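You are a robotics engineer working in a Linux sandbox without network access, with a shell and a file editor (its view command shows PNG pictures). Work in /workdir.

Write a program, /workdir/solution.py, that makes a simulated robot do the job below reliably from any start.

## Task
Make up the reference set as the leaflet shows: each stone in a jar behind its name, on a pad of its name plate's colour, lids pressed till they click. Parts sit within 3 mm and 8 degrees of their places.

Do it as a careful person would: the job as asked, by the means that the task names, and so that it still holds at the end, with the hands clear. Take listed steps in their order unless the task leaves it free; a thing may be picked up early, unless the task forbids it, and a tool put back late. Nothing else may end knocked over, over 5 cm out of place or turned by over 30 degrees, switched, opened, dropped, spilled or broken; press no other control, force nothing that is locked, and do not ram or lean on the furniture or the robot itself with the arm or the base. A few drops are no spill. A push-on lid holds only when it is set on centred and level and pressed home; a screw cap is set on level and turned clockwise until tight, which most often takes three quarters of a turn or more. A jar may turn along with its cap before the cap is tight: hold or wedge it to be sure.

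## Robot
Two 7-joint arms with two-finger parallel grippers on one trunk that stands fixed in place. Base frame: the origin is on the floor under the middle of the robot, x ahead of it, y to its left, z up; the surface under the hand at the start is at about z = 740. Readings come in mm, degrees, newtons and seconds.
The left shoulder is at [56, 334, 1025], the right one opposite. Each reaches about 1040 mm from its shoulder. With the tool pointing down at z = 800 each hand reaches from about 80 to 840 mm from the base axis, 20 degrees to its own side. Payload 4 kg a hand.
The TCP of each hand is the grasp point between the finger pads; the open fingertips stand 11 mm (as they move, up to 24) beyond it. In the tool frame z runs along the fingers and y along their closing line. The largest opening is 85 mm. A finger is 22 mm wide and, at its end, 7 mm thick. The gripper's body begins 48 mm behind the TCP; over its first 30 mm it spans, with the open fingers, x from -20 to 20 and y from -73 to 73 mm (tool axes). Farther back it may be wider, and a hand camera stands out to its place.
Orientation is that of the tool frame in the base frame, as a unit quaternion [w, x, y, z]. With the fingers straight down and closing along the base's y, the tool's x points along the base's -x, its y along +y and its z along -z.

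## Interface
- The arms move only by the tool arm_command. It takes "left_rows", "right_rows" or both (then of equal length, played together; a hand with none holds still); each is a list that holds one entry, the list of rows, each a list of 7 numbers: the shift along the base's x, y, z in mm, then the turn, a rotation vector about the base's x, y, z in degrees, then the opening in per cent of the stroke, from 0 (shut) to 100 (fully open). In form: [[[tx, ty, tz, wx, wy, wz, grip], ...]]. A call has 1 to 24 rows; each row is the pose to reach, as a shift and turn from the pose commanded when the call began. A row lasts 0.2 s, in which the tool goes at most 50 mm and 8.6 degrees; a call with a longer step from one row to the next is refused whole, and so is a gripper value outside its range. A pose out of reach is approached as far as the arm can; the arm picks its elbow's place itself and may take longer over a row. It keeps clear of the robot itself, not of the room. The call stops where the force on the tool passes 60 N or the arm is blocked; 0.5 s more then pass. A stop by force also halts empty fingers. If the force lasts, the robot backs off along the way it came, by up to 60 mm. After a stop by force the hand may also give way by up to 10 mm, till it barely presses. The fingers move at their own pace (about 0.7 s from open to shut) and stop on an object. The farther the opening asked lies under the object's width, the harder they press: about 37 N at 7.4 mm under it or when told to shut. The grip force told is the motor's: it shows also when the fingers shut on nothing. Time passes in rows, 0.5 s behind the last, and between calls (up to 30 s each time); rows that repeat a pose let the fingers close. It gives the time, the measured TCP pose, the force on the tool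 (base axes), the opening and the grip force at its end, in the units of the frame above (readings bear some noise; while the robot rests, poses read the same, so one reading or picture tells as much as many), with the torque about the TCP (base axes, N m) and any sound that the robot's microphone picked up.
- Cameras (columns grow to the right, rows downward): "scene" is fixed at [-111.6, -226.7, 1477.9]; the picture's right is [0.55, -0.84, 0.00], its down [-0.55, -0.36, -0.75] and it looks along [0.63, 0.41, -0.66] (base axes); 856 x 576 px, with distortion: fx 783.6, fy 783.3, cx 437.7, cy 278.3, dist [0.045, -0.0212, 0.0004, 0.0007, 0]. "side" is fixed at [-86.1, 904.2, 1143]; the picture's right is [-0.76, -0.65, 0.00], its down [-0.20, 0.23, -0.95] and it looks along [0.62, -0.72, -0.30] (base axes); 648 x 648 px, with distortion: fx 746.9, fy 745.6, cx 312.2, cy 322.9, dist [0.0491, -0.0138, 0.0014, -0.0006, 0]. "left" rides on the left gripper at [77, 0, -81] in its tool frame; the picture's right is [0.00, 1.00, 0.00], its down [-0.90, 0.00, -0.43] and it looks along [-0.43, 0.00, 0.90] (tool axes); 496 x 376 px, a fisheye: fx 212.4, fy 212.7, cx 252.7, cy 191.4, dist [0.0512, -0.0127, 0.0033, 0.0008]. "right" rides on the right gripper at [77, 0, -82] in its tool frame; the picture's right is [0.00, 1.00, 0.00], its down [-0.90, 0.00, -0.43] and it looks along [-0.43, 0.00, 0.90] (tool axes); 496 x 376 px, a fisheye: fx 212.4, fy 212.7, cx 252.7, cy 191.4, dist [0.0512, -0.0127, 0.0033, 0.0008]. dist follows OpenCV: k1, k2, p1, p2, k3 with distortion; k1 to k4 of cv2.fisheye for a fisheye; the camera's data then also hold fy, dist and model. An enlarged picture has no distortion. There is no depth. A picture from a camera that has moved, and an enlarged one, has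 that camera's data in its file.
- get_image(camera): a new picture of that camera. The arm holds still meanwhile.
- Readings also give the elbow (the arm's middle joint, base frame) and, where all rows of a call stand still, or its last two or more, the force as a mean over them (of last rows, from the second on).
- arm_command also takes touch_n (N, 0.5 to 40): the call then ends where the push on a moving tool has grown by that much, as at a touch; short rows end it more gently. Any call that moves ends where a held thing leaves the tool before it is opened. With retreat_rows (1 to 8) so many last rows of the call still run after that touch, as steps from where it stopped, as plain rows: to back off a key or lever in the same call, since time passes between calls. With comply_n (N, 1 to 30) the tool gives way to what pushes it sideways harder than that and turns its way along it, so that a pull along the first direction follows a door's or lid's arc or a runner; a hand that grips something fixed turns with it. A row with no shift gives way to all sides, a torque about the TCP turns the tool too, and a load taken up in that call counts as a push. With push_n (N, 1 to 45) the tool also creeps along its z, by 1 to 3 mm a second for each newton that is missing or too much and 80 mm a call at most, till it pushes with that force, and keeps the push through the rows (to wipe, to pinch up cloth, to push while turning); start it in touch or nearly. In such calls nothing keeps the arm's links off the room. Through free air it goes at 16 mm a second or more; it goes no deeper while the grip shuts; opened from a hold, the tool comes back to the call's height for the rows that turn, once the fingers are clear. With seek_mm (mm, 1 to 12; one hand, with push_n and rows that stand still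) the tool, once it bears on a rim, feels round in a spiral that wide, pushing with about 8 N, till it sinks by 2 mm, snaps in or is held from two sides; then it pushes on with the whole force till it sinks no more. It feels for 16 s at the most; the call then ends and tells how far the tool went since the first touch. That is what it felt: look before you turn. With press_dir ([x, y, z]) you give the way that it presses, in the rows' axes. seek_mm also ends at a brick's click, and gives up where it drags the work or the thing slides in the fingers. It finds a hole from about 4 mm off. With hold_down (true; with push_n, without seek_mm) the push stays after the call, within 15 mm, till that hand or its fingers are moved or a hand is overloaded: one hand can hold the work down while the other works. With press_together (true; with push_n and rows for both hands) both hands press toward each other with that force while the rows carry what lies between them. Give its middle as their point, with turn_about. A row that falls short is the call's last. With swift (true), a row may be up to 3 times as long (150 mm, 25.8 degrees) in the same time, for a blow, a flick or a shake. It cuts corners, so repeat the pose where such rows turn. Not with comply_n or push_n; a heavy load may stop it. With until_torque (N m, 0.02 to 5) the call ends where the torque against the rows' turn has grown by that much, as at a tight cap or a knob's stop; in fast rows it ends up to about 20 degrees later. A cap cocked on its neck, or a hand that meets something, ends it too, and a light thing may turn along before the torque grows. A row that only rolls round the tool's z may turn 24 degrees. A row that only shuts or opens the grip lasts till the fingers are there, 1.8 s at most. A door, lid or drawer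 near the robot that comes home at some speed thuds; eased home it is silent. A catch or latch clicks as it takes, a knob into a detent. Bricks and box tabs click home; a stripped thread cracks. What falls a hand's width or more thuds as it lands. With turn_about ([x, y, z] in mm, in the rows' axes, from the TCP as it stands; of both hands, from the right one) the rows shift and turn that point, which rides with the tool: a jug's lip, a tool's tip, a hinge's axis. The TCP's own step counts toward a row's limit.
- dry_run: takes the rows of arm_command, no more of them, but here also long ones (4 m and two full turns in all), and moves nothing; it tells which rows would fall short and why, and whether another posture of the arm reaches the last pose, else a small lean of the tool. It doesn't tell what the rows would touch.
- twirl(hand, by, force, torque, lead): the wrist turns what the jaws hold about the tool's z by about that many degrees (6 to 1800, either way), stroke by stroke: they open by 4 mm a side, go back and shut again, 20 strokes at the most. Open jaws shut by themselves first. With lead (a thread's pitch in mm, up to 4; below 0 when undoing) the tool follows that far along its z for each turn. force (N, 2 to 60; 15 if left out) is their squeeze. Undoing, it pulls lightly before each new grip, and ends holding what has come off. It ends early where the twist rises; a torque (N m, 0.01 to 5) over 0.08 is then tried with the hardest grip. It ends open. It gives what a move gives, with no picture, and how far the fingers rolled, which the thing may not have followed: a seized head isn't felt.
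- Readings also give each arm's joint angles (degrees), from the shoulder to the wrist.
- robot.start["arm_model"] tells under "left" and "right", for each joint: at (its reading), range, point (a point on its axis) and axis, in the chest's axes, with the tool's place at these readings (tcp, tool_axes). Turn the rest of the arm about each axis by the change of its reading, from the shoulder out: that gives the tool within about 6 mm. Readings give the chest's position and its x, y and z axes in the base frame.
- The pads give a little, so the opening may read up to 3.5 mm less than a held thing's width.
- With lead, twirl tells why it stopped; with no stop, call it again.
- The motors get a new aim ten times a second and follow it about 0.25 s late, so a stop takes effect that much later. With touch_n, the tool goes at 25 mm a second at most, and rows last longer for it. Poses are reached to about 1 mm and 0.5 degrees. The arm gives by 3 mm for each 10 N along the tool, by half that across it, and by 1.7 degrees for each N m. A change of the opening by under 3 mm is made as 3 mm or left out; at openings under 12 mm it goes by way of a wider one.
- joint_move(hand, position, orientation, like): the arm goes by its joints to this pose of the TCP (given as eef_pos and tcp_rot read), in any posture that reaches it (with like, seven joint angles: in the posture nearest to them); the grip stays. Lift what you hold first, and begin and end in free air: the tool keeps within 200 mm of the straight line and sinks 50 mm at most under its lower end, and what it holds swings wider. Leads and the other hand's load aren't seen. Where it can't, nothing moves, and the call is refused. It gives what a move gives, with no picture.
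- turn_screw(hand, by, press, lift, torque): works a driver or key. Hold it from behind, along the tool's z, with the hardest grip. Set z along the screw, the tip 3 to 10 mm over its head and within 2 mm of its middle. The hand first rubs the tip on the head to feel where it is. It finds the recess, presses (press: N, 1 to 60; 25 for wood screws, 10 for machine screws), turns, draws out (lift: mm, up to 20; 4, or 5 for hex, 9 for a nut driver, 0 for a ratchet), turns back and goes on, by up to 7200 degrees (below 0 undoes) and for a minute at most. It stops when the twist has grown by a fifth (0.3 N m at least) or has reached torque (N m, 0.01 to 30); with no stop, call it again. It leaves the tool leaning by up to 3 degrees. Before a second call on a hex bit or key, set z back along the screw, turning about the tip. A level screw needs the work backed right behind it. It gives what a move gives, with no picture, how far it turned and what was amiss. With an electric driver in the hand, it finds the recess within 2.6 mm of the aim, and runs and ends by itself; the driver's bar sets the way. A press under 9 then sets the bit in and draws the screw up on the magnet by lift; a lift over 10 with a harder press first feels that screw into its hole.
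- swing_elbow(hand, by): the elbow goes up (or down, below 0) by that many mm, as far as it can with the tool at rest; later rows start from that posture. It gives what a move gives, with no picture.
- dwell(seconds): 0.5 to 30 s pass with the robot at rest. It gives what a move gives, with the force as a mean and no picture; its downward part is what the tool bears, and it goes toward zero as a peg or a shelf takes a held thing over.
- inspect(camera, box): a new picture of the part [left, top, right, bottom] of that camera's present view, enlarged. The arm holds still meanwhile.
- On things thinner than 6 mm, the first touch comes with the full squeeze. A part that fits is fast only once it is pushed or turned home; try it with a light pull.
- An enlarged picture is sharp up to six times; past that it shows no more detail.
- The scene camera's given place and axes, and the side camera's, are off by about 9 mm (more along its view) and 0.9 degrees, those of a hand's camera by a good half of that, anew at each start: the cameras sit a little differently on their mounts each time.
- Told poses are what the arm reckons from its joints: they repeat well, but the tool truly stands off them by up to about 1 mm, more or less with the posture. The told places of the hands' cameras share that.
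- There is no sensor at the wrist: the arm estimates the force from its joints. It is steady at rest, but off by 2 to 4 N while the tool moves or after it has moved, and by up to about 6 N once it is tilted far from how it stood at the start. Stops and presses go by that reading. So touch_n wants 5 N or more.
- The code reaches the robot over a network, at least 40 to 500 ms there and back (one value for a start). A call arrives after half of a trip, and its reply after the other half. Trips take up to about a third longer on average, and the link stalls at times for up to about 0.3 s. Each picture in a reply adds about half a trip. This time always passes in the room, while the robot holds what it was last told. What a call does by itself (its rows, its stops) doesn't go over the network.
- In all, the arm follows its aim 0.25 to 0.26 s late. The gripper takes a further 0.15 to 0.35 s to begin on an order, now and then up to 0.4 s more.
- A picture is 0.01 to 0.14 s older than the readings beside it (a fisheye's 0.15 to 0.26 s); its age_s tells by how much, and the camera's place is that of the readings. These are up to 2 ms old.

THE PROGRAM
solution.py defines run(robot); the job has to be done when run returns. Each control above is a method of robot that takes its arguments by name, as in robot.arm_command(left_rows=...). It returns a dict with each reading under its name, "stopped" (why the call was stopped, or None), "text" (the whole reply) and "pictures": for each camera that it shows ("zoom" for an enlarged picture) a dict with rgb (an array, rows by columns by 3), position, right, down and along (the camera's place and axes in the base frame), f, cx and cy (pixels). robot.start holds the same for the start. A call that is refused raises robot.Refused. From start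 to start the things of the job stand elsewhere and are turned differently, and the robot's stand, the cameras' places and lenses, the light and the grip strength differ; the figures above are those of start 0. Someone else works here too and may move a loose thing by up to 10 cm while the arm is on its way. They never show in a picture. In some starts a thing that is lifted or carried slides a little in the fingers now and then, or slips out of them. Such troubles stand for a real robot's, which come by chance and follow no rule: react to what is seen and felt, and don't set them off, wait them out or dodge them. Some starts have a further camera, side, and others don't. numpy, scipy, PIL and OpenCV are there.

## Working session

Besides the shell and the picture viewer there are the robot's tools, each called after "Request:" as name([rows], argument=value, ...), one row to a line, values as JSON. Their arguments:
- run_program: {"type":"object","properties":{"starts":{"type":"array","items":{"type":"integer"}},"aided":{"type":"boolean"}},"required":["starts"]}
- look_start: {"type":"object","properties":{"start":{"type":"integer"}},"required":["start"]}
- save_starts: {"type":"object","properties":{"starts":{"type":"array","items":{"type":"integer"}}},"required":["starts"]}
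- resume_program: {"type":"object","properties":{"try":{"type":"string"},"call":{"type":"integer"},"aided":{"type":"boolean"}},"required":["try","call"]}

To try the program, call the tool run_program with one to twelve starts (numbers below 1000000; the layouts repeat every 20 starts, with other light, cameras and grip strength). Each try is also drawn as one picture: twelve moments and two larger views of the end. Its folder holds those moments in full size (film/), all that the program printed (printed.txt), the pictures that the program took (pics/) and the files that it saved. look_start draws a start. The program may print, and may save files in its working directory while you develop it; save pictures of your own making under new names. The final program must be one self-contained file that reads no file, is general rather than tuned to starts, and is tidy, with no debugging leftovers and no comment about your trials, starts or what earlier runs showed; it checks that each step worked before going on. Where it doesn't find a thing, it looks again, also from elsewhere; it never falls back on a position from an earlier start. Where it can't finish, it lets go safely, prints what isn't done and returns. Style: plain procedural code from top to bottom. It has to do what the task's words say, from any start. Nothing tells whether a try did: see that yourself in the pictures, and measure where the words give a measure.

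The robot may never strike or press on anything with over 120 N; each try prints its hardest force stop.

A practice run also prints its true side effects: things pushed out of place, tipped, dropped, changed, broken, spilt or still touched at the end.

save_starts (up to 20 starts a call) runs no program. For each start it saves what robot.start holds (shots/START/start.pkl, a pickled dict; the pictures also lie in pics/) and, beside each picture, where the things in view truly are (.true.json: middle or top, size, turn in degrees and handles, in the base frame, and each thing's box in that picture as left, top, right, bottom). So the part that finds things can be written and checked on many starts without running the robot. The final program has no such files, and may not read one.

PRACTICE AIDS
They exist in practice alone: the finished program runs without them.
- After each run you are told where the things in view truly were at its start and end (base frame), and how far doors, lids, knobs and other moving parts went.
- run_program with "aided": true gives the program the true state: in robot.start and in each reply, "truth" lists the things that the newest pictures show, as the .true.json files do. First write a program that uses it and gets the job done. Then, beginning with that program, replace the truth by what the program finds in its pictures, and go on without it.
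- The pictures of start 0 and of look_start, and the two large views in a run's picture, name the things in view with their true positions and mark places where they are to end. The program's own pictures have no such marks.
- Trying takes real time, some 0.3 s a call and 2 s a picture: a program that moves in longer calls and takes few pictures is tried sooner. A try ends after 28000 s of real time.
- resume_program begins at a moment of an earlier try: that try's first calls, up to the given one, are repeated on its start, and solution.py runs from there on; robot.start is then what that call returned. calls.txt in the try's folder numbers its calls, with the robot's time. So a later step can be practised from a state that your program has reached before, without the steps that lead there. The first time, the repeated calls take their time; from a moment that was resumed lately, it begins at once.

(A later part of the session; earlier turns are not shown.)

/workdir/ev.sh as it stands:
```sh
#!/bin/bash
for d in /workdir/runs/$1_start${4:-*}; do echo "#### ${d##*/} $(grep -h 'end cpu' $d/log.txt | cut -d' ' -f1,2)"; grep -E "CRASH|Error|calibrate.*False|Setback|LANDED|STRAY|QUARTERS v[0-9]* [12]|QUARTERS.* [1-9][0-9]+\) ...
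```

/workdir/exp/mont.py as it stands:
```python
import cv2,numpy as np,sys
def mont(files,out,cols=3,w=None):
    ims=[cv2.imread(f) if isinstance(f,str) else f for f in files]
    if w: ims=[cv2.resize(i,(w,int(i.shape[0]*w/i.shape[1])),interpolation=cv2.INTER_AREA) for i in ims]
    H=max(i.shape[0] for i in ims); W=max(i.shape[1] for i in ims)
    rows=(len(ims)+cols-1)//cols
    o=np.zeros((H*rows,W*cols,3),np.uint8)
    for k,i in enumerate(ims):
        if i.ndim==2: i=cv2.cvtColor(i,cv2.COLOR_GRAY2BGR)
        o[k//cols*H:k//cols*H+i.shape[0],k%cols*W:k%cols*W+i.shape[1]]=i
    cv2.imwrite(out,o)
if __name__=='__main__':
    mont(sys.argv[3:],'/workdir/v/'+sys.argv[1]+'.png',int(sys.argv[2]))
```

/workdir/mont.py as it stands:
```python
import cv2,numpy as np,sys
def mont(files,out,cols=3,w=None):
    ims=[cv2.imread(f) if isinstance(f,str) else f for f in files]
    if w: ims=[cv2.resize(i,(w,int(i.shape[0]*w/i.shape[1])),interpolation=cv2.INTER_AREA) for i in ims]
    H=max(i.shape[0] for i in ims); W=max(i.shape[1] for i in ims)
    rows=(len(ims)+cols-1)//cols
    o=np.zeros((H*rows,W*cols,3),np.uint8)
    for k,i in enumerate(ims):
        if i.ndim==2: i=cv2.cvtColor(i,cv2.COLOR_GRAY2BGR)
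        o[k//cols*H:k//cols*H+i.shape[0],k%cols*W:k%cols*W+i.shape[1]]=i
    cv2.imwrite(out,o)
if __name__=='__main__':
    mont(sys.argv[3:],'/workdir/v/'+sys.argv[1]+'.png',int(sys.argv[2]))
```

```bash
cd /workdir/src; sed -n 361,700p p5_task.py; cat dev.py drop.py
```

```text
    if lower(hand, at_height(hand, held.below - 0.5)) > 10.5:
        look_round(hand, spot)
        raise Setback(f'something is in the way of the {held.name}')


def put_down(hand, spot):
    """Sets the held part on the table."""
    held = world.arms[hand].held
    touch_down(hand, spot, best_yaw(hand, spot, held.below, held.width + 8, 0, 10, None))
    let_go(hand)
    world.parts.append(new_part(held.name, spot))
    world.parts[-1].checked = True


# ---------------------------------------------------------------- setting a fallen part upright

def clear_holder(name, slot):
    """If the table holds too few of these parts, looks for one on the holder and moves it to the table."""
    kind = KINDS[name]
    lacking = sum(step[other] == name for other in range(4) for step in STEPS[world.layers[other]:])
    if sum(part.name == name and not part.doubts for part in world.parts) >= lacking:
        return
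    hand, views = nearest_hand(world.holder), []
    take_turn(hand)
    for along in (-100, 0, 100):
        hover(hand, from_frame([along, 0], world.holder), 190)
        views.append(look(hand, np.r_[from_frame([along / 2, 0], world.holder), HOLDER_SIZE[2]], 150))
    middle = find_stray(views, name, slot)
    if middle is not None:
        hand = min(hands_for(middle) or HANDS, key=parked)
        on_jar = any(distance(middle, slot_place(other)) < 24 and world.layers[other] for other in range(4))
        tips = max(KINDS['pad'].rim + 1 if on_jar else HOLDER_SIZE[2] + 2, middle[2] - 8)
        take_turn(hand)
        grab(hand, new_part(name, middle), max(HOLDER_SIZE[2], tips - 0.8 * kind.height), tips)
        put_down(hand, free_spot(middle, HANDS))


def quarters_off(hand, part, name):
    """By how many quarter turns a part is off standing upright, judged from two sides."""
    kind, (yaw, _), views = KINDS[name], grip_yaw(hand, part, 10), []
    for turn in (90, 0):
        travel(hand, pose_at(hand, part.place, 90, best_yaw(hand, part.place, 90, STROKE, yaw + turn, 180, part)))
        views.append(look_at(hand, kind, part.place, 0))

    def score(rings):
        return np.mean([fit_rings(view, rings, part.place, 0, 9, 0.3)[1] for view in views])

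    if kind.family == 'stone':
        frames, errors = zip(*(fit_stone(view, kind, part.place, 0) for view in views))
        if max(errors) == np.inf:
            return 0
        part.place, part.yaw = frames[1][:2], frames[1][2]
        return 2 if max(errors) > 0.12 else 0
    upright, upturned = max(score(RINGS[kind.family]), score(RINGS['lid'])), score(UPTURNED_RINGS[kind.family])
    if upright > 0.34 or upright > max(0.225, upturned):
        return 0
    part.name = name
    return 2 if upturned > 0.28 else 1


def pinch_pose(hand, spot, height, pitch):
    """The pose, side on to the shoulder, in which the fingers pinch a point at this height over the spot."""
    arm = world.arms[hand]
    pose = np.array([*spot[:2], arm.table + height, azimuth(hand, spot) + 90 * SIDE[hand], pitch, 0])
    pose[:3] -= attitude(pose).apply([PINCH[0], 0, tip_reach(arm.held.width) - PINCH[1]])
    return pose


def turning_spot(hand):
    """A place before the shoulder with a clear lane across it, for the hand to swing low and draw back in."""
    spots = spots_for([hand])

    def fitness(spot):
        lane = spot + np.outer(np.arange(-150, 151, 30), [*heading(azimuth(hand, spot) + 90 * SIDE[hand]), 0])
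        return (min(room(lane), 70) + min(leaflet_room(lane), 100) - np.linalg.norm(spots - lane[-1], axis=1).min()
                - 0.25 * distance(spot, SHOULDER[hand] + [450, 0]))

    return max(spots, key=fitness)[:2]


def turn_over(hand, quarters):
    """Turns the held part by quarter turns, with a new grip for each. A stone needs only one, and is let go
    while the hand draws back, so that it tips onto its flat side."""
    arm, spot = world.arms[hand], turning_spot(hand)
    held, kind = arm.held, KINDS[arm.held.name]
    stone, yaw = kind.family == 'stone', pinch_pose(hand, spot, 0, 0)[3]
    by_its_ends = held.width < kind.height + 3
    touch_down(hand, spot, yaw + 90 * SIDE[hand] * by_its_ends)
    held.width = max(held.width, kind.width)
    for left in range(quarters, stone, -1):
        set_gap(hand, kind.length + (kind.margin if by_its_ends else 7))
        height = 9 if left == 2 else kind.width / 2
        go(hand, pinch_pose(hand, spot, height + 10, SWING[0]))
        lower(hand, pinch_pose(hand, spot, height, SWING[0]))
        shut_on(hand, held.name, [kind.width], held.width + 4)
        for pitch in (SWING[0], SWING[1 + stone]):
            go(hand, pinch_pose(hand, spot, 38, pitch))
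        lower(hand, pinch_pose(hand, spot, 19, SWING[1 + stone]))
    if stone:
        poses = [arm.aim + np.r_[shift * heading(yaw), 0, 0, 0, 0] for shift in (30, 70, 110, 150)]
        command(hand, poses, [arm.grip, 60., 60., 60.])
    let_go(hand)
    look_round(hand, spot)


# ---------------------------------------------------------------- building up the set

def check_hold(hand):
    """Measures where a jar or lid lies between the fingers; they hide too much of the smaller parts for that."""
    arm = world.arms[hand]
    kind, base, tool = KINDS[arm.held.name], height_of(hand) - arm.held.below, arm.pose[[0, 1, 3]]
    if kind.family in ('jar', 'lid'):
        frame = measure(look_at(hand, kind, tool, base), kind, tool, base, 0.18)
        if frame is not None:
            arm.held.offset = into_frame(frame[:2], tool)


def slot_yaw(hand, kind, slot):
    """The yaw for working in a slot: with room for the fingers, and the name plates in the camera's sight."""
    place, height = slot_place(slot), kind.seat + kind.hold + tip_reach(kind.width)
    in_sight = world.holder[2] + 90 - 40 * np.sign(SLOT_X[slot])
    return max(wrist_yaws(hand, place, world.holder[2], symmetry(kind)),
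               key=lambda yaw: yaw_room(hand, place, height, kind.width + 8, yaw, slot) + 4 * heading(yaw - in_sight)[0])


def seat(hand, slot):
    """Lowers the held part into its slot and lets go once it is down."""
    arm = world.arms[hand]
    held, kind = arm.held, KINDS[arm.held.name]
    for _ in range(3):
        if not reaches(hand, slot_place(slot)):
            break
        carry(hand, slot_place(slot), slot_yaw(hand, kind, slot))
        if not holder_in_place(hand, slot):
            follow_holder(hand)
            continue
        check_hold(hand)
        yaw = arm.aim[3] + wrap(world.holder[2] - arm.aim[3], symmetry(kind))
        place = from_frame(-held.offset, [*slot_place(slot), yaw])
        go(hand, pose_at(hand, place, kind.rim + 4 + held.below, yaw))
        short = lower(hand, pose_at(hand, place, kind.release + held.below, yaw))
        if 4.5 < short < kind.rim - kind.release + 2 and holding(hand) and kind.family in ('jar', 'lid'):
            command(hand, [arm.aim] * 2, push_n=8, seek_mm=3)
            short = lower(hand, at_height(hand, kind.release + held.below))
        if not holding(hand) or short <= 4.5 and holder_in_place(hand, slot):
            let_go(hand)
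            return
    raise Setback(f'the {held.name} would not go into its place')


def see_seated(hand, name, slot):
    """The frame of the part in its slot, seen from straight above; None if it isn't there."""
    kind = KINDS[name]
    for turn in (0, 90):
        hover(hand, slot_place(slot), 105, world.arms[hand].aim[3] + turn)
        if not holder_in_place(hand, slot):
            follow_holder(hand)
            continue
        frame = measure_seated(look_at(hand, kind, slot_place(slot), kind.seat), kind, slot)
        if frame is not None:
            return frame
    return None


def sits_right(name, frame, slot):
    askew = abs(wrap(frame[2] - world.holder[2], 180)) if symmetry(KINDS[name]) == 180 else 0
    return distance(frame, slot_place(slot)) < 2.2 and askew < 5


def press_lid(hand, slot):
    """Presses on the middle of the lid with shut fingers, harder and harder, till it clicks."""
    arm, place = world.arms[hand], slot_place(slot)
    top = KINDS['lid'].seat + KINDS['lid'].height + tip_reach(0)
    set_gap(hand, 0)
    travel(hand, pose_at(hand, place, top + 12, best_yaw(hand, place, top, 0, 0, 10, slot)))
    short = lower(hand, at_height(hand, top - 3.5))
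    for force in (20, 30, 38, 45):
        if world.clicked or not 1.2 < short < 8:
            break
        command(hand, [arm.aim] * 5, push_n=force)
    go(hand, at_height(hand, 105))
    return world.clicked


def take_out(hand, name, frame, slot):
    """Grips a part again that sits badly in its slot."""
    arm, kind = world.arms[hand], KINDS[name]
    set_gap(hand, kind.width + 8)
    base = max(kind.seat, kind.release)
    yaw = best_yaw(hand, frame, base + kind.hold + tip_reach(kind.width), kind.width + 8, frame[2], symmetry(kind), slot)
    travel(hand, pose_at(hand, frame, 105, yaw))
    grip(hand, name, frame, base)
    arm.held.below += base - kind.seat


def hands_for(*places):
    return [hand for hand in HANDS if all(reaches(hand, place) for place in places)]


def choose_part(name, slot):
    """The most promising part of this name; those that only one hand reaches go first, to where it reaches."""
    def candidates():
        return [part for part in world.parts if reaches(nearest_hand(part.place), part.place, MOST_LEAN - 3)
                and (part.name == name or {part.name, name} == {'jar', 'lid'} and not part.checked)]

    if not any(part.name == name and not part.doubts for part in candidates()):
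        for view in survey():
            note_parts(view)
    parts = candidates()
    if not parts:
        raise Setback(f'no {name} is in sight and in reach')
    return min(parts, key=lambda part: (part.doubts, part.name != name, not hands_for(part.place, slot_place(slot)),
                                        len(hands_for(part.place)), distance(part.place, slot_place(slot))))


def fetch(name, slot):
    """Picks up a part with a hand that reaches the slot. One that is out of that hand's reach, or hemmed in,
    is first moved to a free place, and one that has fallen over is set upright."""
    for _ in range(4):
        part = choose_part(name, slot)
        hands = hands_for(part.place, slot_place(slot))
        hand = min(hands, key=parked) if hands else nearest_hand(part.place)
        spot = free_spot(part.place, HANDS)
        if not hands:
            look_round(hand, spot)
        sight(hand, part)
        world.arms[hand].lean = lean_for(hand, part.place)
        quarters = quarters_off(hand, part, name) if name in world.missing else 0
        if not quarters and approach(hand, part, name) and hands:
            grip(hand, name, np.r_[part.place, part.yaw], 0)
            forget(part)
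            return hand
        grab(hand, part, 0, KINDS[name].hold)
        if quarters and not world.arms[hand].lean:
            turn_over(hand, quarters)
        else:
            put_down(hand, free_spot(spot, HANDS))
    raise Setback(f'the {name} could not be brought to hand')


def put_in(name, slot):
    """Fits a part in its slot and makes sure of it. One that got away may have fallen into place by itself."""
    hand, frame = min(hands_for(slot_place(slot)) or HANDS, key=parked), None
    if name in world.missing:
        take_turn(hand)
        frame = see_seated(hand, name, slot)
        if frame is None:
            clear_holder(name, slot)
    world.clicked = False
    if frame is None:
        hand = fetch(name, slot)
        seat(hand, slot)
        frame = see_seated(hand, name, slot)
    for _ in range(4):
        if frame is None:
            break
        if press_lid(hand, slot) if name == 'lid' else sits_right(name, frame, slot):
            world.layers[slot] += 1
            return
        take_out(hand, name, frame, slot)
        seat(hand, slot)
        frame = see_seated(hand, name, slot)
    world.missing.add(name)
    look_round(hand, slot_place(slot))
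    raise Setback(f'the {name} is not in its place')


def recover():
    """After a setback: sets down what a hand still holds, backs off and looks at where it happened."""
    for hand in HANDS:
        arm = world.arms[hand]
        place, arm.lean = arm.pose[:2].copy(), arm.lean if arm.held else 0
        if arm.held:
            set_gap(hand, STROKE * arm.grip / 100)
            if holding(hand):
                put_down(hand, free_spot(place, [hand]))
                continue
            world.missing.add(arm.held.name)
            let_go(hand)
        elif height_of(hand) < 85:
            go(hand, at_height(hand, 105))
        else:
            continue
        if world.chart:
            look_round(hand, place)


def persevere(tries, job, *arguments):
    """Tries a job again after each setback; tells if it got done."""
    for attempt in range(tries):
        try:
            if attempt:
                recover()
            job(*arguments)
            return True
        except (Setback, world.robot.Refused) as setback:
            print(f'Setback: {setback}')
    return False


def withdraw():
    recover()
    for hand in HANDS:
        world.arms[hand].grip = 100.
        park(hand)


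def run(robot):
    begin(robot)
    if persevere(2, get_ready):
        for step in STEPS:
            if not all([persevere(14, put_in, name, slot) for slot, name in enumerate(step)]):
                break
    persevere(3, withdraw)
    for slot, layers in enumerate(world.layers):
        missing = ', '.join(step[slot] for step in STEPS[layers:])
        print(f'{STEPS[2][slot].upper()}:', f'not done, lacks {missing}' if missing else 'done')


# ================= dev wrapper
import pickle, time, sys, traceback
np.set_printoptions(suppress=True,linewidth=300,precision=2)
LOG=open('log.txt','w')
def log(*a): print(round(world.readings['time'],1),f'#{DEV.calls}',*a,file=LOG,flush=True)
DEV=SimpleNamespace(n=0,truth=[],J={h:[] for h in HANDS},calls=0,t0=time.process_time())
NAMES={'jar':'gem jar','white pad':'jar pad','black pad':'jar pad','lid':'jar lid'}
def tr(name,c,r=60):
    L=[t for t in DEV.truth if NAMES.get(name,name) in t['name'] and distance(t['centre'],c)<r]
    if not L: return None
    t=min(L,key=lambda t:distance(t['centre'],c)); return t['centre'],t['yaw'],t['tilt']
class Proxy:
    def __init__(s,r): s.r=r; s.start=r.start; s.Refused=r.Refused
    def __getattr__(s,n):
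        def f(**k):
            DEV.calls+=1
            rep=getattr(s.r,n)(**k)
            if n=='inspect': DEV.truth=rep.get('truth') or []; DEV.pic=rep['pictures']['zoom']
            for a in HANDS:
                if a+'_joint angles' in rep: DEV.J[a].append(rep[a+'_joint angles'])
            if n=='joint_move': log('joint move',k['hand'],rep[k['hand']+'_joint angles'],rep.get('stopped'))
            if 'seek_mm' in k: log('   SEEK',[l[:90] for l in rep['text'].split('\n') if 'first touch' in l])
            h=[l for l in rep['text'].split('\n') if l.startswith('heard')]
            if h: log('  ',h)
            if rep.get('stopped') and 'touch_n' not in k: log('   stopped',rep['stopped'][:110])
            return rep
        return f
def state(): return dict(missing=set(world.missing),chart=world.chart and np.packbits(world.chart.table),holder=world.holder,leaflet=world.leaflet,layers=list(world.layers),parts=[dict(vars(p)) for p in world.parts],arms={h:{k:v for k,v in vars(a).items() if k!='lens'} for h,a in world.arms.items()})
_look=look
def look(hand,centre,radius):
    v=_look(hand,centre,radius); DEV.n+=1
    f=sys._getframe(1); tag=f.f_code.co_name
    if tag in('look_at','scan'): tag=f.f_back.f_code.co_name
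    p=dict(DEV.pic); p['rgb']=cv2.imencode('.png',p['rgb'])[1]
    pickle.dump(dict(pic=p,hand=hand,truth=DEV.truth,centre=centre,radius=radius,state=state(),call=DEV.calls),open(f'v{DEV.n:03d}_{tag}.pkl','wb'))
    if tag in('look_round','see_seated') and world.missing: log('    truth',[(t['name'][:9],t['centre'],t['tilt']) for t in DEV.truth if any(NAMES.get(m,m) in t['name'] for m in world.missing) and distance(t['centre'],centre)<150])
    odd=[(t['name'],t['centre'],t['tilt']) for t in DEV.truth if t['tilt']>3]
    if odd and odd!=getattr(DEV,'odd',None): log('   TILTED',odd); DEV.odd=odd
    return v
def wrapf(name,before=None,after=None):
    f=globals()[name]
    def g(*a,**k):
        if before: before(*a,**k)
        r=f(*a,**k)
        if after: after(r,*a,**k)
        return r
    globals()[name]=g
def st(h): return f"h{height_of(h):.1f} gap {reading(h,'finger_gap')}/{reading(h,'finger_force')} F{reading(h,'ft_force')}"
def plist(): return ' '.join(f"{p.name[:3]}{p.place.round().astype(int).tolist()}{'?'*p.doubts}".replace(' ','') for p in sorted(world.parts,key=lambda p:p.name))
wrapf('put_in',lambda n,s:log('==',n,s))
wrapf('sight',lambda h,p:log(' pick',h,p.name,p.place,p.doubts))
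wrapf('grab',lambda h,p,b,t:log(' GRAB',h,p.name,p.place,b,t),lambda r,h,p,b,t:log(' grabbed',st(h)))
wrapf('turn_over',lambda h,q:log(' TURN',h,q))
wrapf('turning_spot',None,lambda r,h:log(' spot',h,r))
wrapf('quarters_off',None,lambda r,h,p,n:log(f' QUARTERS v{DEV.n}',r,n,tr(n,p.place,20)))
wrapf('find_stray',None,lambda r,v,n,s:log(f' STRAY v{DEV.n}',n,r if r is None else (r,into_frame(r,world.holder),tr(n,r,30))))
wrapf('put_down',lambda h,p:log(' put_down',h,p))
wrapf('take_out',lambda h,n,f,s:log(' TAKE OUT',f))
wrapf('survey',lambda:log('survey',world.surveys))
wrapf('find_holder',None,lambda r,h,a:log('find_holder',h,a,r,world.holder,tr('holder',a,500)))
wrapf('calibrate',None,lambda r,h:log('calibrate',h,r,world.arms[h].mount,world.holder))
wrapf('feel_height',None,lambda r,h:log('table',h,round(world.arms[h].table,2)))
wrapf('get_ready',None,lambda r:log('ready',world.leaflet,len(world.parts),plist()))
wrapf('grip',None,lambda r,h,n,f,b:log(' grip',st(h),world.arms[h].held.offset))
wrapf('lower',None,lambda r,h,g:log(f'   lower short {r:.1f}',st(h)))
wrapf('check_hold',None,lambda r,h:log(' hold',world.arms[h].held.offset,st(h)))
wrapf('measure',None,lambda r,v,k,p,b,l=0:log(f'   measure v{DEV.n}',r if r is None else (r-[*p[:2],0]),f'score {DEV.score:.2f}',(lambda t:t and (np.array(t[0])-[*p[:2],740+b+k.height/2],t[1],t[2]))(tr([n for n in KINDS if KINDS[n] is k][0],p))))
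wrapf('measure_seated',None,lambda r,v,k,s:log(f'   seated v{DEV.n}',r if r is None else (r-[*slot_place(s),0]),f'score {DEV.score:.2f}',(lambda t:t and (np.array(t[0])-[*slot_place(s),740+k.seat+k.height/2],t[1],t[2]))(tr([n for n in KINDS if KINDS[n] is k][0],slot_place(s)))))
wrapf('fit_rings',None,lambda r,*a:setattr(DEV,'score',r[1]))
wrapf('fit_stone',None,lambda r,*a:setattr(DEV,'score',r[1]))
wrapf('fit_holder',None,lambda r,v,h,*a:setattr(DEV,'hf',(r.plates,r.holder-h)))
wrapf('holder_in_place',None,lambda r,h,s:log(f'   holder v{DEV.n}',r,*DEV.hf))
wrapf('recover',lambda:log(' recover',*[(h,a.pose,a.held and a.held.name) for h,a in world.arms.items() if not parked(h)]))
wrapf('press_lid',None,lambda r,h,s:log(' pressed',r))
wrapf('look_round',None,lambda r,h,p:log(f' look_round v{DEV.n}',p,plist()))
_print=print
def print(*a,**k):
    if 'file' in k: return _print(*a,**k)
    log('PRINT',*a)
    DEV.said=getattr(DEV,'said',0)+a[0].startswith('Setback')
_run=run
def run(robot):
    try: _run(Proxy(robot))
    except Exception:
        log('CRASH',traceback.format_exc()); raise
    _print(world.layers,'setbacks',DEV.said)
    log('joints',*[(np.min(DEV.J[h],0),np.max(DEV.J[h],0)) for h in HANDS])
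    log('end cpu',round(time.process_time()-DEV.t0))
_go=go
def go(hand,goal):
    try: _go(hand,goal)
    except Setback:
        log('   GO FAILED',hand,goal,world.arms[hand].pose,reading(hand,'joint angles'),[l[:200] for l in world.readings['text'].split('\n') if not l.startswith(('left_','right_','chest','time'))]); raise
def restore(robot,f):
    begin(Proxy(robot) if 'left' in robot.start.get('pictures',{}) and 'right' in robot.start['pictures'] else Lensed(robot))
    s=pickle.load(open(f,'rb'))['state']
    world.missing=set(s.get('missing',()))
    world.holder,world.leaflet,world.layers=s['holder'],s['leaflet'],s['layers']; world.parts=[SimpleNamespace(**p) for p in s['parts']]
    for h in HANDS: vars(world.arms[h]).update(s['arms'][h])
    if s.get('chart') is not None: world.chart=SimpleNamespace(grid=level_grid((600,100),700,4,0),table=np.unpackbits(s['chart'])[:351*351].reshape(351,351)>0)
def Lensed(robot):
    p=Proxy(robot); r=robot.dwell(seconds=.5); p.start=dict(r); p.start['pictures']={h:robot.get_image(camera=h)['pictures'][h] for h in HANDS}; return p

# ================= fault injection: lets go of parts on the way, to practise the recovery
DEV.rng=np.random.default_rng(int(time.time()*1000)%2**31); DEV.dropped=set(); DEV.slot=None
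_put_in=put_in
def put_in(n,s):
    DEV.slot=(n,s); return _put_in(n,s)
_carry=carry
def carry(hand,place,yaw):
    arm=world.arms[hand]
    if DEV.slot in DEV.dropped or distance(place,arm.aim)<50 or KINDS[arm.held.name].family not in DROP_KINDS: return _carry(hand,place,yaw)
    DEV.dropped.add(DEV.slot)
    if DEV.rng.random()>DROP_RATE: return _carry(hand,place,yaw)
    global move
    _move=move
    def bad(hand,goal,step=40.,**o):
        global move
        start=arm.aim; span=goal-start
        if np.linalg.norm(span[:2])<30: return _move(hand,goal,step,**o)
        move=_move
        count=int(np.ceil(max(np.linalg.norm(span[:3])/step,np.linalg.norm(span[3:])/8,1)))
        far=np.linalg.norm(span[:2])
        k=int(np.clip(round(count*(1-DEV.rng.uniform(0,DROP_ROWS)/far)-1.5),0,min(count,19)))
        poses=[start+span*min(i+1,count)/count for i in range(k+4)]
        command(hand,poses,[arm.grip]*k+[100*(KINDS[arm.held.name].width+3)/STROKE]*4)
        log('DROP',arm.held.name,'row',k,'of',count,'at',into_frame(arm.pose[:2],world.holder)); DEV.after=arm.held.name
        return 'injected drop'
    move=bad
    try: _carry(hand,place,yaw)
    finally: move=_move
_lr=look_round
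def look_round(hand,place):
    _lr(hand,place)
    if getattr(DEV,'after',None):
        log('LANDED',DEV.after,f'v{DEV.n}',[(into_frame(t['centre'][:2],world.holder).round().tolist(),t['centre'][2]-740,t['tilt']) for t in DEV.truth if NAMES.get(DEV.after,DEV.after) in t['name'] and distance(t['centre'],place)<130 and not(t['tilt']<2 and abs(t['centre'][2]-740-KINDS[DEV.after].seat-KINDS[DEV.after].height/2)<1.5 and any(distance(t['centre'],slot_place(s))<3 and world.layers[s]>[DEV.after in q for q in STEPS].index(True) for s in range(4)))]); DEV.after=None
```

Request:
run_program(starts=[61,62,63,64,65,66], aided=true)

```text
start 61: the program ran to its end; ended at 1355 s after 803 calls; force stops 0; side effects: none; picture: runs/030_start61/film.png
truly, at the start (base frame, mm): jar holder middle [494.0, 128.0, 752.0], turned 159.0 degrees; gem jar middle [456.0, 316.0, 751.0], turned -118.0 degrees; jar pad middle [599.0, 284.0, 751.0], turned -92.0 degrees; jade stone middle [633.0, -81.0, 746.0], turned -156.0 degrees; gem jar middle [549.0, 378.0, 751.0], turned -112.0 degrees; jar pad middle [681.0, 273.0, 751.0], turned 16.0 degrees; amber stone middle [424.0, -10.0, 746.0], turned -76.0 degrees; gem jar middle [624.0, 385.0, 751.0], turned -117.0 degrees; jar pad middle [698.0, 84.0, 751.0], turned -105.0 degrees; lapis stone middle [623.0, -38.0, 745.0], turned 151.0 degrees; gem jar middle [573.0, 501.0, 751.0], turned -97.0 degrees; jar pad middle [700.0, 139.0, 751.0], turned 15.0 degrees; agate stone middle [485.0, -40.0, 746.0], turned 38.0 degrees; jar lid middle [477.0, -155.0, 752.0], turned -113.0 degrees; jar lid middle [605.0, -163.0, 752.0], turned -75.0 degrees; jar lid middle [717.0, -100.0, 752.0], turned -110.0 degrees
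truly, at the end (base frame, mm): jar holder middle [494.0, 128.0, 752.0], turned 159.0 degrees; gem jar middle [582.0, 83.0, 767.0], turned 81.0 degrees; jar pad middle [599.0, 284.0, 751.0], turned -92.0 degrees; jade stone middle [633.0, -81.0, 746.0], turned -156.0 degrees; gem jar middle [521.0, 107.0, 767.0], turned -2.0 degrees; jar pad middle [681.0, 273.0, 751.0], turned 16.0 degrees; amber stone middle [424.0, -10.0, 746.0], turned -76.0 degrees; gem jar middle [495.0, 442.0, 751.0], turned -94.0 degrees; jar pad middle [698.0, 84.0, 751.0], turned -105.0 degrees; lapis stone middle [623.0, -38.0, 745.0], turned 151.0 degrees; gem jar middle [459.0, 131.0, 767.0], turned -68.0 degrees; jar pad middle [700.0, 139.0, 751.0], turned 15.0 degrees; agate stone middle [485.0, -40.0, 746.0], turned 38.0 degrees; jar lid middle [477.0, -155.0, 752.0], turned -113.0 degrees; jar lid middle [605.0, -163.0, 752.0], turned -75.0 degrees; jar lid middle [717.0, -100.0, 752.0], turned -110.0 degrees
[1, 1, 1, 0] setbacks 15

start 62: the program ran to its end; ended at 1400 s after 814 calls; force stops 0; side effects: none; picture: runs/030_start62/film.png
truly, at the start (base frame, mm): jar holder middle [529.0, 70.0, 752.0], turned -85.0 degrees; gem jar middle [491.0, 278.0, 751.0], turned -69.0 degrees; jar pad middle [623.0, 115.0, 751.0], turned 49.0 degrees; jade stone middle [536.0, -213.0, 746.0], turned -120.0 degrees; gem jar middle [393.0, 288.0, 751.0], turned -92.0 degrees; jar pad middle [644.0, 171.0, 751.0], turned -102.0 degrees; amber stone middle [533.0, -158.0, 746.0], turned -82.0 degrees; gem jar middle [579.0, 277.0, 751.0], turned 147.0 degrees; jar pad middle [642.0, -52.0, 751.0], turned -99.0 degrees; lapis stone middle [430.0, -35.0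, 745.0], turned -14.0 degrees; gem jar middle [544.0, 371.0, 751.0], turned -126.0 degrees; jar pad middle [621.0, 57.0, 751.0], turned -92.0 degrees; agate stone middle [561.0, -121.0, 746.0], turned 6.0 degrees; jar lid middle [420.0, -118.0, 752.0], turned -113.0 degrees; jar lid middle [575.0, -289.0, 752.0], turned -109.0 degrees; jar lid middle [622.0, -198.0, 752.0], turned -79.0 degrees
truly, at the end (base frame, mm): jar holder middle [487.0, 55.0, 752.0], turned -83.0 degrees; gem jar middle [485.0, 155.0, 767.0], turned -61.0 degrees; jar pad middle [623.0, 115.0, 751.0], turned 49.0 degrees; jade stone middle [536.0, -213.0, 746.0], turned -120.0 degrees; gem jar middle [475.0, 47.0, 783.0], turned 119.0 degrees; jar pad middle [644.0, 171.0, 751.0], turned -102.0 degrees; amber stone middle [533.0, -158.0, 746.0], turned -82.0 degrees; gem jar middle [493.0, 89.0, 767.0], turned 155.0 degrees; jar pad middle [642.0, -52.0, 751.0], turned -99.0 degrees; lapis stone middle [430.0, -35.0, 745.0], turned -14.0 degrees; gem jar middle [501.0, 23.0, 767.0], turned -173.0 degrees; jar pad middle [621.0, 57.0, 751.0], turned -92.0 degrees; agate stone middle [561.0, -121.0, 746.0], turned 6.0 degrees; jar lid middle [420.0, -118.0, 752.0], turned -113.0 degrees; jar lid middle [575.0, -281.0, 752.0], turned -110.0 degrees; jar lid middle [622.0, -198.0, 752.0], turned -79.0 degrees
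[1, 1, 1, 0] setbacks 15

start 63: the program ran to its end; ended at 2317 s after 1345 calls; force stops 0; side effects: none; picture: runs/030_start63/film.png
truly, at the start (base frame, mm): jar holder middle [630.0, 209.0, 752.0], turned -90.0 degrees; gem jar middle [497.0, 328.0, 751.0], turned -64.0 degrees; jar pad middle [712.0, 291.0, 751.0], turned 101.0 degrees; jade stone middle [691.0, 24.0, 746.0], turned -119.0 degrees; gem jar middle [523.0, 496.0, 751.0], turned -111.0 degrees; jar pad middle [709.0, 405.0, 751.0], turned -77.0 degrees; amber stone middle [524.0, 179.0, 746.0], turned -75.0 degrees; gem jar middle [642.0, 434.0, 751.0], turned 152.0 degrees; jar pad middle [725.0, 149.0, 751.0], turned -91.0 degrees; lapis stone middle [648.0, -3.0, 745.0], turned -38.0 degrees; gem jar middle [727.0, 536.0, 751.0], turned -86.0 degrees; jar pad middle [720.0, 215.0, 751.0], turned -56.0 degrees; agate stone middle [528.0, 6.0, 746.0], turned -6.0 degrees; jar lid middle [472.0, 10.0, 752.0], turned -88.0 degrees; jar lid middle [606.0, -75.0, 752.0], turned 96.0 degrees; jar lid middle [715.0, -58.0, 752.0], turned -65.0 degrees
truly, at the end (base frame, mm): jar holder middle [631.0, 209.0, 752.0], turned -90.0 degrees; gem jar middle [640.0, 242.0, 767.0], turned -157.0 degrees; jar pad middle [640.0, 176.0, 771.0], turned 170.0 degrees; jade stone middle [639.0, 307.0, 784.0], turned -46.0 degrees; gem jar middle [641.0, 176.0, 767.0], turned -11.0 degrees; jar pad middle [641.0, 110.0, 771.0], turned 100.0 degrees; amber stone middle [640.0, 240.0, 784.0], turned -90.0 degrees; gem jar middle [640.0, 308.0, 767.0], turned 89.0 degrees; jar pad middle [640.0, 308.0, 771.0], turned -73.0 degrees; lapis stone middle [641.0, 177.0, 783.0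], turned -130.0 degrees; gem jar middle [641.0, 110.0, 767.0], turned 47.0 degrees; jar pad middle [640.0, 241.0, 771.0], turned -4.0 degrees; agate stone middle [641.0, 110.0, 784.0], turned 89.0 degrees; jar lid middle [641.0, 176.0, 784.0], turned -109.0 degrees; jar lid middle [572.0, 251.0, 765.0], turned -174.0 degrees; jar lid middle [641.0, 110.0, 784.0], turned -85.0 degrees
[3, 4, 4, 4] setbacks 21

start 64: the program ran to its end; ended at 1043 s after 774 calls; force stops 0; side effects: none; picture: runs/030_start64/film.png
truly, at the start (base frame, mm): jar holder middle [460.0, 192.0, 752.0], turned 13.0 degrees; gem jar middle [510.0, 338.0, 751.0], turned -82.0 degrees; jar pad middle [645.0, 162.0, 751.0], turned -175.0 degrees; jade stone middle [638.0, -80.0, 746.0], turned -113.0 degrees; gem jar middle [465.0, 441.0, 751.0], turned -72.0 degrees; jar pad middle [650.0, 268.0, 751.0], turned -33.0 degrees; amber stone middle [508.0, 52.0, 746.0], turned -66.0 degrees; gem jar middle [662.0, 342.0, 751.0], turned -74.0 degrees; jar pad middle [675.0, 21.0, 751.0], turned 25.0 degrees; lapis stone middle [465.0, -51.0, 745.0], turned -56.0 degrees; gem jar middle [655.0, 445.0, 751.0], turned -114.0 degrees; jar pad middle [675.0, 89.0, 751.0], turned -101.0 degrees; agate stone middle [594.0, -35.0, 746.0], turned 18.0 degrees; jar lid middle [494.0, -173.0, 752.0], turned -81.0 degrees; jar lid middle [617.0, -204.0, 752.0], turned -73.0 degrees; jar lid middle [695.0, -159.0, 752.0], turned -102.0 degrees
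truly, at the end (base frame, mm): jar holder middle [460.0, 192.0, 752.0], turned 13.0 degrees; gem jar middle [362.0, 179.0, 767.0], turned 20.0 degrees; jar pad middle [362.0, 179.0, 771.0], turned -70.0 degrees; jade stone middle [361.0, 178.0, 784.0], turned 13.0 degrees; gem jar middle [426.0, 195.0, 767.0], turned -50.0 degrees; jar pad middle [425.0, 195.0, 771.0], turned -3.0 degrees; amber stone middle [429.0, 193.0, 784.0], turned 58.0 degrees; gem jar middle [555.0, 223.0, 767.0], turned 176.0 degrees; jar pad middle [490.0, 208.0, 771.0], turned -119.0 degrees; lapis stone middle [492.0, 209.0, 783.0], turned 175.0 degrees; gem jar middle [491.0, 208.0, 767.0], turned -140.0 degrees; jar pad middle [555.0, 223.0, 771.0], turned -176.0 degrees; agate stone middle [556.0, 223.0, 784.0], turned 13.0 degrees; jar lid middle [555.0, 223.0, 784.0], turned -168.0 degrees; jar lid middle [362.0, 179.0, 784.0], turned 120.0 degrees; jar lid middle [491.0, 208.0, 784.0], turned -129.0 degrees
[4, 4, 4, 4] setbacks 7

start 65: the program ran to its end; ended at 1441 s after 876 calls; force stops 0; side effects: none; picture: runs/030_start65/film.png
truly, at the start (base frame, mm): jar holder middle [483.0, 92.0, 752.0], turned 167.0 degrees; gem jar middle [554.0, 257.0, 751.0], turned 22.0 degrees; jar pad middle [617.0, 245.0, 751.0], turned -90.0 degrees; jade stone middle [624.0, -145.0, 746.0], turned -89.0 degrees; gem jar middle [476.0, 350.0, 751.0], turned -90.0 degrees; jar pad middle [679.0, 187.0, 751.0], turned -99.0 degrees; amber stone middle [580.0, -46.0, 746.0], turned -57.0 degrees; gem jar middle [558.0, 343.0, 751.0], turned 177.0 degrees; jar pad middle [671.0, 29.0, 751.0], turned -100.0 degrees; lapis stone middle [582.0, -94.0, 745.0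], turned -28.0 degrees; gem jar middle [678.0, 401.0, 751.0], turned -87.0 degrees; jar pad middle [669.0, 85.0, 751.0], turned 154.0 degrees; agate stone middle [535.0, -20.0, 746.0], turned -27.0 degrees; jar lid middle [474.0, -114.0, 752.0], turned -91.0 degrees; jar lid middle [556.0, -244.0, 752.0], turned -81.0 degrees; jar lid middle [699.0, -133.0, 752.0], turned -111.0 degrees
truly, at the end (base frame, mm): jar holder middle [483.0, 92.0, 752.0], turned 167.0 degrees; gem jar middle [385.0, 104.0, 767.0], turned 143.0 degrees; jar pad middle [578.0, 61.0, 771.0], turned 49.0 degrees; jade stone middle [578.0, 64.0, 784.0], turned -11.0 degrees; gem jar middle [513.0, 75.0, 767.0], turned -162.0 degrees; jar pad middle [386.0, 105.0, 771.0], turned -103.0 degrees; amber stone middle [514.0, 74.0, 784.0], turned -13.0 degrees; gem jar middle [577.0, 60.0, 767.0], turned 80.0 degrees; jar pad middle [449.0, 89.0, 771.0], turned -110.0 degrees; lapis stone middle [449.0, 89.0, 783.0], turned -105.0 degrees; gem jar middle [449.0, 90.0, 767.0], turned 41.0 degrees; jar pad middle [513.0, 74.0, 771.0], turned 68.0 degrees; agate stone middle [384.0, 104.0, 784.0], turned -13.0 degrees; jar lid middle [474.0, -114.0, 752.0], turned -91.0 degrees; jar lid middle [556.0, -244.0, 752.0], turned -81.0 degrees; jar lid middle [699.0, -133.0, 752.0], turned -111.0 degrees
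[2, 3, 3, 3] setbacks 19

start 66: the program ran to its end; ended at 1256 s after 863 calls; force stops 0; side effects: none; picture: runs/030_start66/film.png
truly, at the start (base frame, mm): jar holder middle [380.0, 147.0, 752.0], turned -85.0 degrees; gem jar middle [535.0, 216.0, 751.0], turned -105.0 degrees; jar pad middle [615.0, 191.0, 751.0], turned -108.0 degrees; jade stone middle [624.0, -56.0, 746.0], turned 73.0 degrees; gem jar middle [358.0, 360.0, 751.0], turned -111.0 degrees; jar pad middle [659.0, 283.0, 751.0], turned -86.0 degrees; amber stone middle [368.0, -39.0, 746.0], turned -100.0 degrees; gem jar middle [568.0, 318.0, 751.0], turned -175.0 degrees; jar pad middle [628.0, 43.0, 751.0], turned -78.0 degrees; lapis stone middle [483.0, 42.0, 745.0], turned -77.0 degrees; gem jar middle [534.0, 399.0, 751.0], turned -81.0 degrees; jar pad middle [536.0, 109.0, 751.0], turned -147.0 degrees; agate stone middle [435.0, -73.0, 746.0], turned 10.0 degrees; jar lid middle [493.0, -204.0, 752.0], turned -87.0 degrees; jar lid middle [626.0, -200.0, 752.0], turned -87.0 degrees; jar lid middle [609.0, -134.0, 752.0], turned -91.0 degrees
truly, at the end (base frame, mm): jar holder middle [380.0, 147.0, 752.0], turned -85.0 degrees; gem jar middle [388.0, 180.0, 767.0], turned -91.0 degrees; jar pad middle [382.0, 245.0, 771.0], turned 146.0 degrees; jade stone middle [624.0, -56.0, 746.0], turned 73.0 degrees; gem jar middle [382.0, 246.0, 767.0], turned -106.0 degrees; jar pad middle [387.0, 181.0, 771.0], turned -12.0 degrees; amber stone middle [368.0, -39.0, 746.0], turned -100.0 degrees; gem jar middle [393.0, 115.0, 767.0], turned -170.0 degrees; jar pad middle [393.0, 115.0, 771.0], turned 154.0 degrees; lapis stone middle [483.0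, 42.0, 745.0], turned -77.0 degrees; gem jar middle [399.0, 49.0, 767.0], turned -90.0 degrees; jar pad middle [462.0, 26.0, 756.0], turned -85.0 degrees; agate stone middle [435.0, -73.0, 746.0], turned 10.0 degrees; jar lid middle [493.0, -204.0, 752.0], turned -87.0 degrees; jar lid middle [626.0, -200.0, 752.0], turned -87.0 degrees; jar lid middle [609.0, -134.0, 752.0], turned -91.0 degrees
[2, 2, 2, 1] setbacks 18
```

```bash
cd /workdir; ./ev.sh 030 130 22
```

```text
#### 030_start61 1354.4 #803
#147 LANDED jar v42 [([25, -31], 36, 0)]
#160 STRAY v49 jar (([481, 168, 28. ]), ([ 25, -33, 28. ]), ([481, 166, 776], 31, 0))
#160 GRAB left jar [481 168] 25 27
#225 LANDED jar v67 [([96, -107], 11, 180)]
#239 STRAY v74 jar None
#239 survey 1
#268 : what looked like a jar is a lid
#282 STRAY v93 jar None
#282 survey 2
#305 : jar is not where it was seen
#319 STRAY v109 jar None
#319 survey 3
#348 : what looked like a jar is a lid
#362 STRAY v128 jar None
#362 survey 4
#392 : what looked like a jar is a lid
#408 STRAY v147 jar None
#408 survey 5
#439 : what looked like a jar is a lid
#455 STRAY v166 jar None
#455 survey 6
#477 : jar is not where it was seen
#### 030_start62 1399.5 #814
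#73 calibrate right False [0. 0. 0. 0. 0. 0.] [529 69 274]
#168 LANDED jar v51 [([-3, 28], 43, 25)]
#181 STRAY v58 jar (([514 , 61, 37. ]), ([-2, 28, 37. ]), ([514, 61, 783], -132, 25))
#181 GRAB left jar [514 61] 25 29
#227 : jar is not where it was seen
#241 STRAY v79 jar None
#241 survey 1
#283 LANDED jar v92 [([6, -13], 43, 25)]
#297 STRAY v99 jar None
#297 survey 2
#327 : what looked like a jar is a lid
#343 STRAY v118 jar None
#343 survey 3
#372 : what looked like a jar is a lid
#386 STRAY v137 jar None
#386 survey 4
#417 : what looked like a jar is a lid
#433 STRAY v156 jar None
#433 survey 5
#462 : what looked like a jar is a lid
#476 STRAY v175 jar None
#476 survey 6
#### 030_start63 2317.1 #1345
#95 LANDED jar v28 [([-160, 17], 11, 0)]
#220 LANDED jar v76 [([8, 33], 43, 25)]
#234 STRAY v83 jar (([664, 202, 43. ]), ([ 6, 33, 43. ]), ([663, 201, 783], 1, 25))
#234 GRAB left jar [664 202] 25 35
#290 LANDED white pad v95 []
#305 QUARTERS v102 2 white pad None
#305 GRAB left white pad [728 304] 0 9
#381 LANDED black pad v114 [([-23, 86], 11, 180)]
#395 STRAY v121 black pad None
#403 QUARTERS v124 2 black pad ([716, 232, 751], -124, 180)
#403 GRAB left black pad [717 233] 0 9
#502 STRAY v152 black pad None
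#502 survey 1
#569 LANDED jade v172 [([-60, 20], 32, 140)]
#582 STRAY v179 jade (([650, 270 , 34. ]), ([-61, 20, 34. ]), ([650, 269, 772], 136, 140))
#582 GRAB left jade [650 270 ] 25 27
#602 QUARTERS v182 2 jade ([471, 222, 746], 140, 158)
#602 GRAB left jade [469 223] 0 2
#632 QUARTERS v186 2 jade ([468, 428, 746], -14, 158)
#632 GRAB left jade [467 429] 0 2
#662 QUARTERS v190 2 jade ([432, 372, 746], 159, 158)
#662 GRAB left jade [432 370] 0 2
#### 030_start64 1042.6 #774
#146 LANDED jar v42 [([53, 23], 36, 0)]
#160 STRAY v49 jar (([508 , 225, 34. ]), ([54, 22, 34. ]), ([507, 225, 776], -156, 0))
#160 GRAB left jar [508 225] 25 27
#291 LANDED white pad v86 [([54, -24], 36, 0)]
#303 : white pad is not where it was seen
#317 STRAY v98 white pad (([520, 176, 34. ]), ([ 55, -26, 34. ]), ([518, 179, 776], -42, 0))
#317 GRAB left white pad [520 176] 25 27
#373 LANDED black pad v109 [([141, -62], 11, 0)]
#545 LANDED lid v158 [([-20, -17], 45, 25)]
#561 STRAY v165 lid None
#596 : lid would not go into its place
#619 STRAY v182 lid None
#622 : lid is not where it was seen
#637 STRAY v190 lid None
#659 SEEK ['left tool went since first touch: [-1, 2, 0]']
#687 STRAY v206 lid (([468, 168, 37. ]), ([ 2, -23, 37. ]), ([468, 169, 777], -82, 0))
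#687 GRAB left lid [468 168] 25 29
#### 030_start65 1441.0 #876
#99 LANDED jar v28 [([-67, -83], 11, 0)]
#221 LANDED jar v76 [([99, 10], 27, 0)]
#290 LANDED white pad v93 [([4, 10], 43, 47)]
#304 STRAY v100 white pad (([475, 83, 43. ]), ([ 5, 9, 43. ]), ([477, 83, 783], 34, 47))
#304 GRAB left white pad [475 83] 25 35
#387 LANDED jade v118 [([-114, 91], 6, 158)]
#402 QUARTERS v125 2 jade ([574, -23, 746], 84, 158)
#402 GRAB right jade [574 -25] 0 2
#432 QUARTERS v129 2 jade ([381, -415, 746], -50, 158)
#432 GRAB right jade [ 381 -416] 0 2
#462 QUARTERS v133 2 jade ([434, -345, 746], 41, 158)
#462 GRAB right jade [ 434 -347] 0 2
#514 TAKE OUT [577 59 178]
#522 : fingers did not get a steady hold of jade
#530 TAKE OUT [578 59 177]
#538 : fingers did not get a steady hold of jade
#546 TAKE OUT [578 59 177]
#554 : fingers did not get a steady hold of jade
#562 TAKE OUT [578 59 177]
#570 : fingers did not get a steady hold of jade
#578 TAKE OUT [578 60 177]
#586 : fingers did not get a steady hold of jade
#### 030_start66 1256.0 #863
#165 LANDED jar v49 [([78, 22], 36, 0)]
#178 STRAY v56 jar (([408, 72 , 31. ]), ([76, 21, 31. ]), ([408, 71, 776], -75, 0))
#178 GRAB left jar [408 72 ] 25 27
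#226 : fingers did not get a steady hold of white pad
#248 LANDED white pad v71 [([-85, 134], 11, 0)]
#299 LANDED black pad v86 [([17, 83], 16, 90)]
#313 QUARTERS v93 1 black pad ([464, 136, 756], 112, 90)
#313 GRAB left black pad [464 134] 0 9
#419 LANDED black pad v123 [([127, 72], 16, 90)]
#432 STRAY v130 black pad None
#432 survey 1
#452 : no black pad is in sight and in reach
#466 STRAY v145 black pad None
#466 survey 2
#487 : no black pad is in sight and in reach
#501 STRAY v160 black pad None
#501 survey 3
#521 : no black pad is in sight and in reach
#535 STRAY v175 black pad None
#535 survey 4
#555 : no black pad is in sight and in reach
#569 STRAY v190 black pad None
```

```bash
cd /workdir; cat src/off2.py; sed -n '/#225/,/#310/p' runs/030_start61/log.txt | cut -c1-330 | head -40
```

```text
import glob,pickle,time,sys,os
for f in sorted(glob.glob('/workdir/src/p[1-9]_*.py')): exec(compile(open(f).read(),f,'exec'))
sys.path.insert(0,'/workdir')
from mont import mont
np.set_printoptions(suppress=True,linewidth=250,precision=2)
def load(f):
    d=pickle.load(open(f,'rb')); s=d['state']
    world.holder,world.leaflet,world.layers=s['holder'],s['leaflet'],s['layers']; world.parts=[SimpleNamespace(**p) for p in s['parts']]
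    world.arms={h:SimpleNamespace(**s['arms'][h]) for h in HANDS}
    p=dict(d['pic']); p['rgb']=cv2.imdecode(p['rgb'],1)
    v=make_view(d['hand'],p); v.d=d; v.name=f.split('runs/')[1].replace('_start','s')[:-4]; v.rgb=p['rgb']; v.bgr=p['rgb'][...,::-1].copy(); return v
def V(run,start,n): return load(glob.glob(f'/workdir/runs/{run:03d}_start{start}/v{n:03d}_*.pkl')[0])
def files(runs,tag): return sorted(f for r in runs for f in glob.glob(f'/workdir/runs/{r:03d}_*/v*_{tag}.pkl'))
NAMES={'jar':'gem jar','white pad':'jar pad','black pad':'jar pad','lid':'jar lid'}
def tr(v,kind,c=None):
    L=[t for t in v.d['truth'] if NAMES.get(kind,kind) in t['name']]
    if not L: return None
    if c is None: return L[0]
    return min(L,key=lambda t:np.linalg.norm((np.array(t['centre'])-[0,0,740])[:len(c)]-c))
def th(v):
    t=tr(v,'holder'); return None if t is None else np.r_[t['centre'][:2],t['yaw']]
def show(L,cols=4,w=400,out='a'):
    ims=[]
    for v in L:
        if isinstance(v,tuple): v=V(*v)
        im=v.bgr.copy(); cv2.putText(im,v.name,(4,18),0,.55,(0,255,255),1); ims.append(im)
    mont(ims,f'/workdir/v/{out}.png',cols,w)
370.4 #225     truth [('gem jar', [442.0, 262.0, 751.0], 180), ('gem jar', [459.0, 131.0, 767.0], 0)]
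370.4 #225    TILTED [('gem jar', [442.0, 262.0, 751.0], 180)]
370.4 #225  look_round v67 [397.  154.3] aga[486,-38] amb[422,-7] bla[701,140] bla[683,274] jad[633,-81] jar[449,475]? lap[623,-39] lid[478,-156] lid[606,-164] lid[717,-101] lid[702,11] lid[441,263] whi[701,80]
370.4 #225 LANDED jar v67 [([96.0, -107.0], 11.0, 180)]
370.4 #225 == jar 3
372.8 #227    holder v68 True 2 [ 0.09  0.09 -0.05]
372.8 #228     truth [('gem jar', [521.0, 107.0, 767.0], 0), ('gem jar', [442.0, 262.0, 751.0], 180), ('gem jar', [459.0, 131.0, 767.0], 0)]
372.8 #228    seated v69 None score 0.20 None
381.3 #231    holder v70 True 3 [-0.04  0.12  0.06]
381.3 #232     truth [('gem jar', [521.0, 107.0, 767.0], 0), ('gem jar', [442.0, 262.0, 751.0], 180), ('gem jar', [459.0, 131.0, 767.0], 0)]
381.3 #232    seated v71 None score 0.20 None
390.2 #239  STRAY v74 jar None
390.2 #239 survey 1
428.9 #259  pick left lid [701.46  11.01] 0
447.5 #267  QUARTERS v85 0 jar None
447.5 #268    measure v86 [-0.14 -0.43  0.  ] score 0.44 None
447.5 #268 PRINT Setback: what looked like a jar is a lid
447.5 #268  recover ('left', array([700.8 ,  11.9 , 830.1 , 149.98,   0.22,  -0.06]), None)
447.5 #268 == jar 3
453.4 #271    holder v87 True 2 [-0.   -0.22 -0.04]
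453.4 #272     truth [('gem jar', [521.0, 107.0, 767.0], 0), ('gem jar', [442.0, 262.0, 751.0], 180), ('gem jar', [459.0, 131.0, 767.0], 0)]
453.4 #272    seated v88 None score 0.22 None
457.3 #274    holder v89 True 2 [-0.02  0.02 -0.01]
457.3 #275     truth [('gem jar', [521.0, 107.0, 767.0], 0), ('gem jar', [442.0, 262.0, 751.0], 180), ('gem jar', [459.0, 131.0, 767.0], 0)]
457.3 #275    seated v90 None score 0.20 None
466.1 #282  STRAY v93 jar None
466.1 #282 survey 2
498.8 #302  pick left jar [443.38 264.7 ] 0
505.8 #305 PRINT Setback: the jar is not where it was seen
505.8 #305  recover ('left', array([519.1 , 278.6 , 949.5 ,   9.87,   0.1 ,   0.12]), None)
505.8 #305 == jar 3
509.9 #308    holder v103 True 3 [-0.02 -0.09  0.01]
509.9 #309     truth [('gem jar', [521.0, 107.0, 767.0], 0), ('gem jar', [442.0, 262.0, 751.0], 180), ('gem jar', [459.0, 131.0, 767.0], 0)]
509.9 #309    seated v104 None score 0.21 None
514.2 #311    holder v105 True 2 [-0.11  0.23  0.01]
514.2 #312     truth [('gem jar', [521.0, 107.0, 767.0], 0), ('gem jar', [442.0, 262.0, 751.0], 180), ('gem jar', [459.0, 131.0, 767.0], 0)]
514.2 #312    seated v106 None score 0.18 None
523.0 #319  STRAY v109 jar None
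523.0 #319 survey 3
560.4 #339  pick left lid [701.48  11.91] 0
```

```bash
cd /workdir; sed -n '/#490 /,/#540/p' runs/030_start65/log.txt | cut -c1-230 | head -50; grep -n "#4[89][0-9] " runs/030_start65/log.txt | cut -c1-200 | head -20
```

```text
238:827.6 #485 joint move right [-24.8, 20.0, -7.0, 85.1, 2.5, 74.9, 163.7] None
239:835.9 #488     truth [('jade ston', [412.0, -380.0, 746.0], 0)]
240:835.9 #488  look_round v134 [ 396. -296.] aga[535,-21] amb[575,-63] jad[411,-379] jar[425,324]? lap[581,-93] lid[473,-115] lid[556,-245] lid[662,-48] lid[699,-133]
241:835.9 #488  pick right jade [ 411.12 -379.36] 0
242:848.4 #495  QUARTERS v137 0 jade ([412.0, -380.0, 746.0], -132.0, 0)
243:850.2 #497    measure v138 [-0.23  0.29 48.2 ] score 0.04 (array([0.95, 0.5 , 0.  ]), -132.0, 0)
244:854.4 #499    measure v139 [ 0.41 -0.39 48.15] score 0.03 (array([1.18, 0.21, 0.  ]), -132.0, 0)
```

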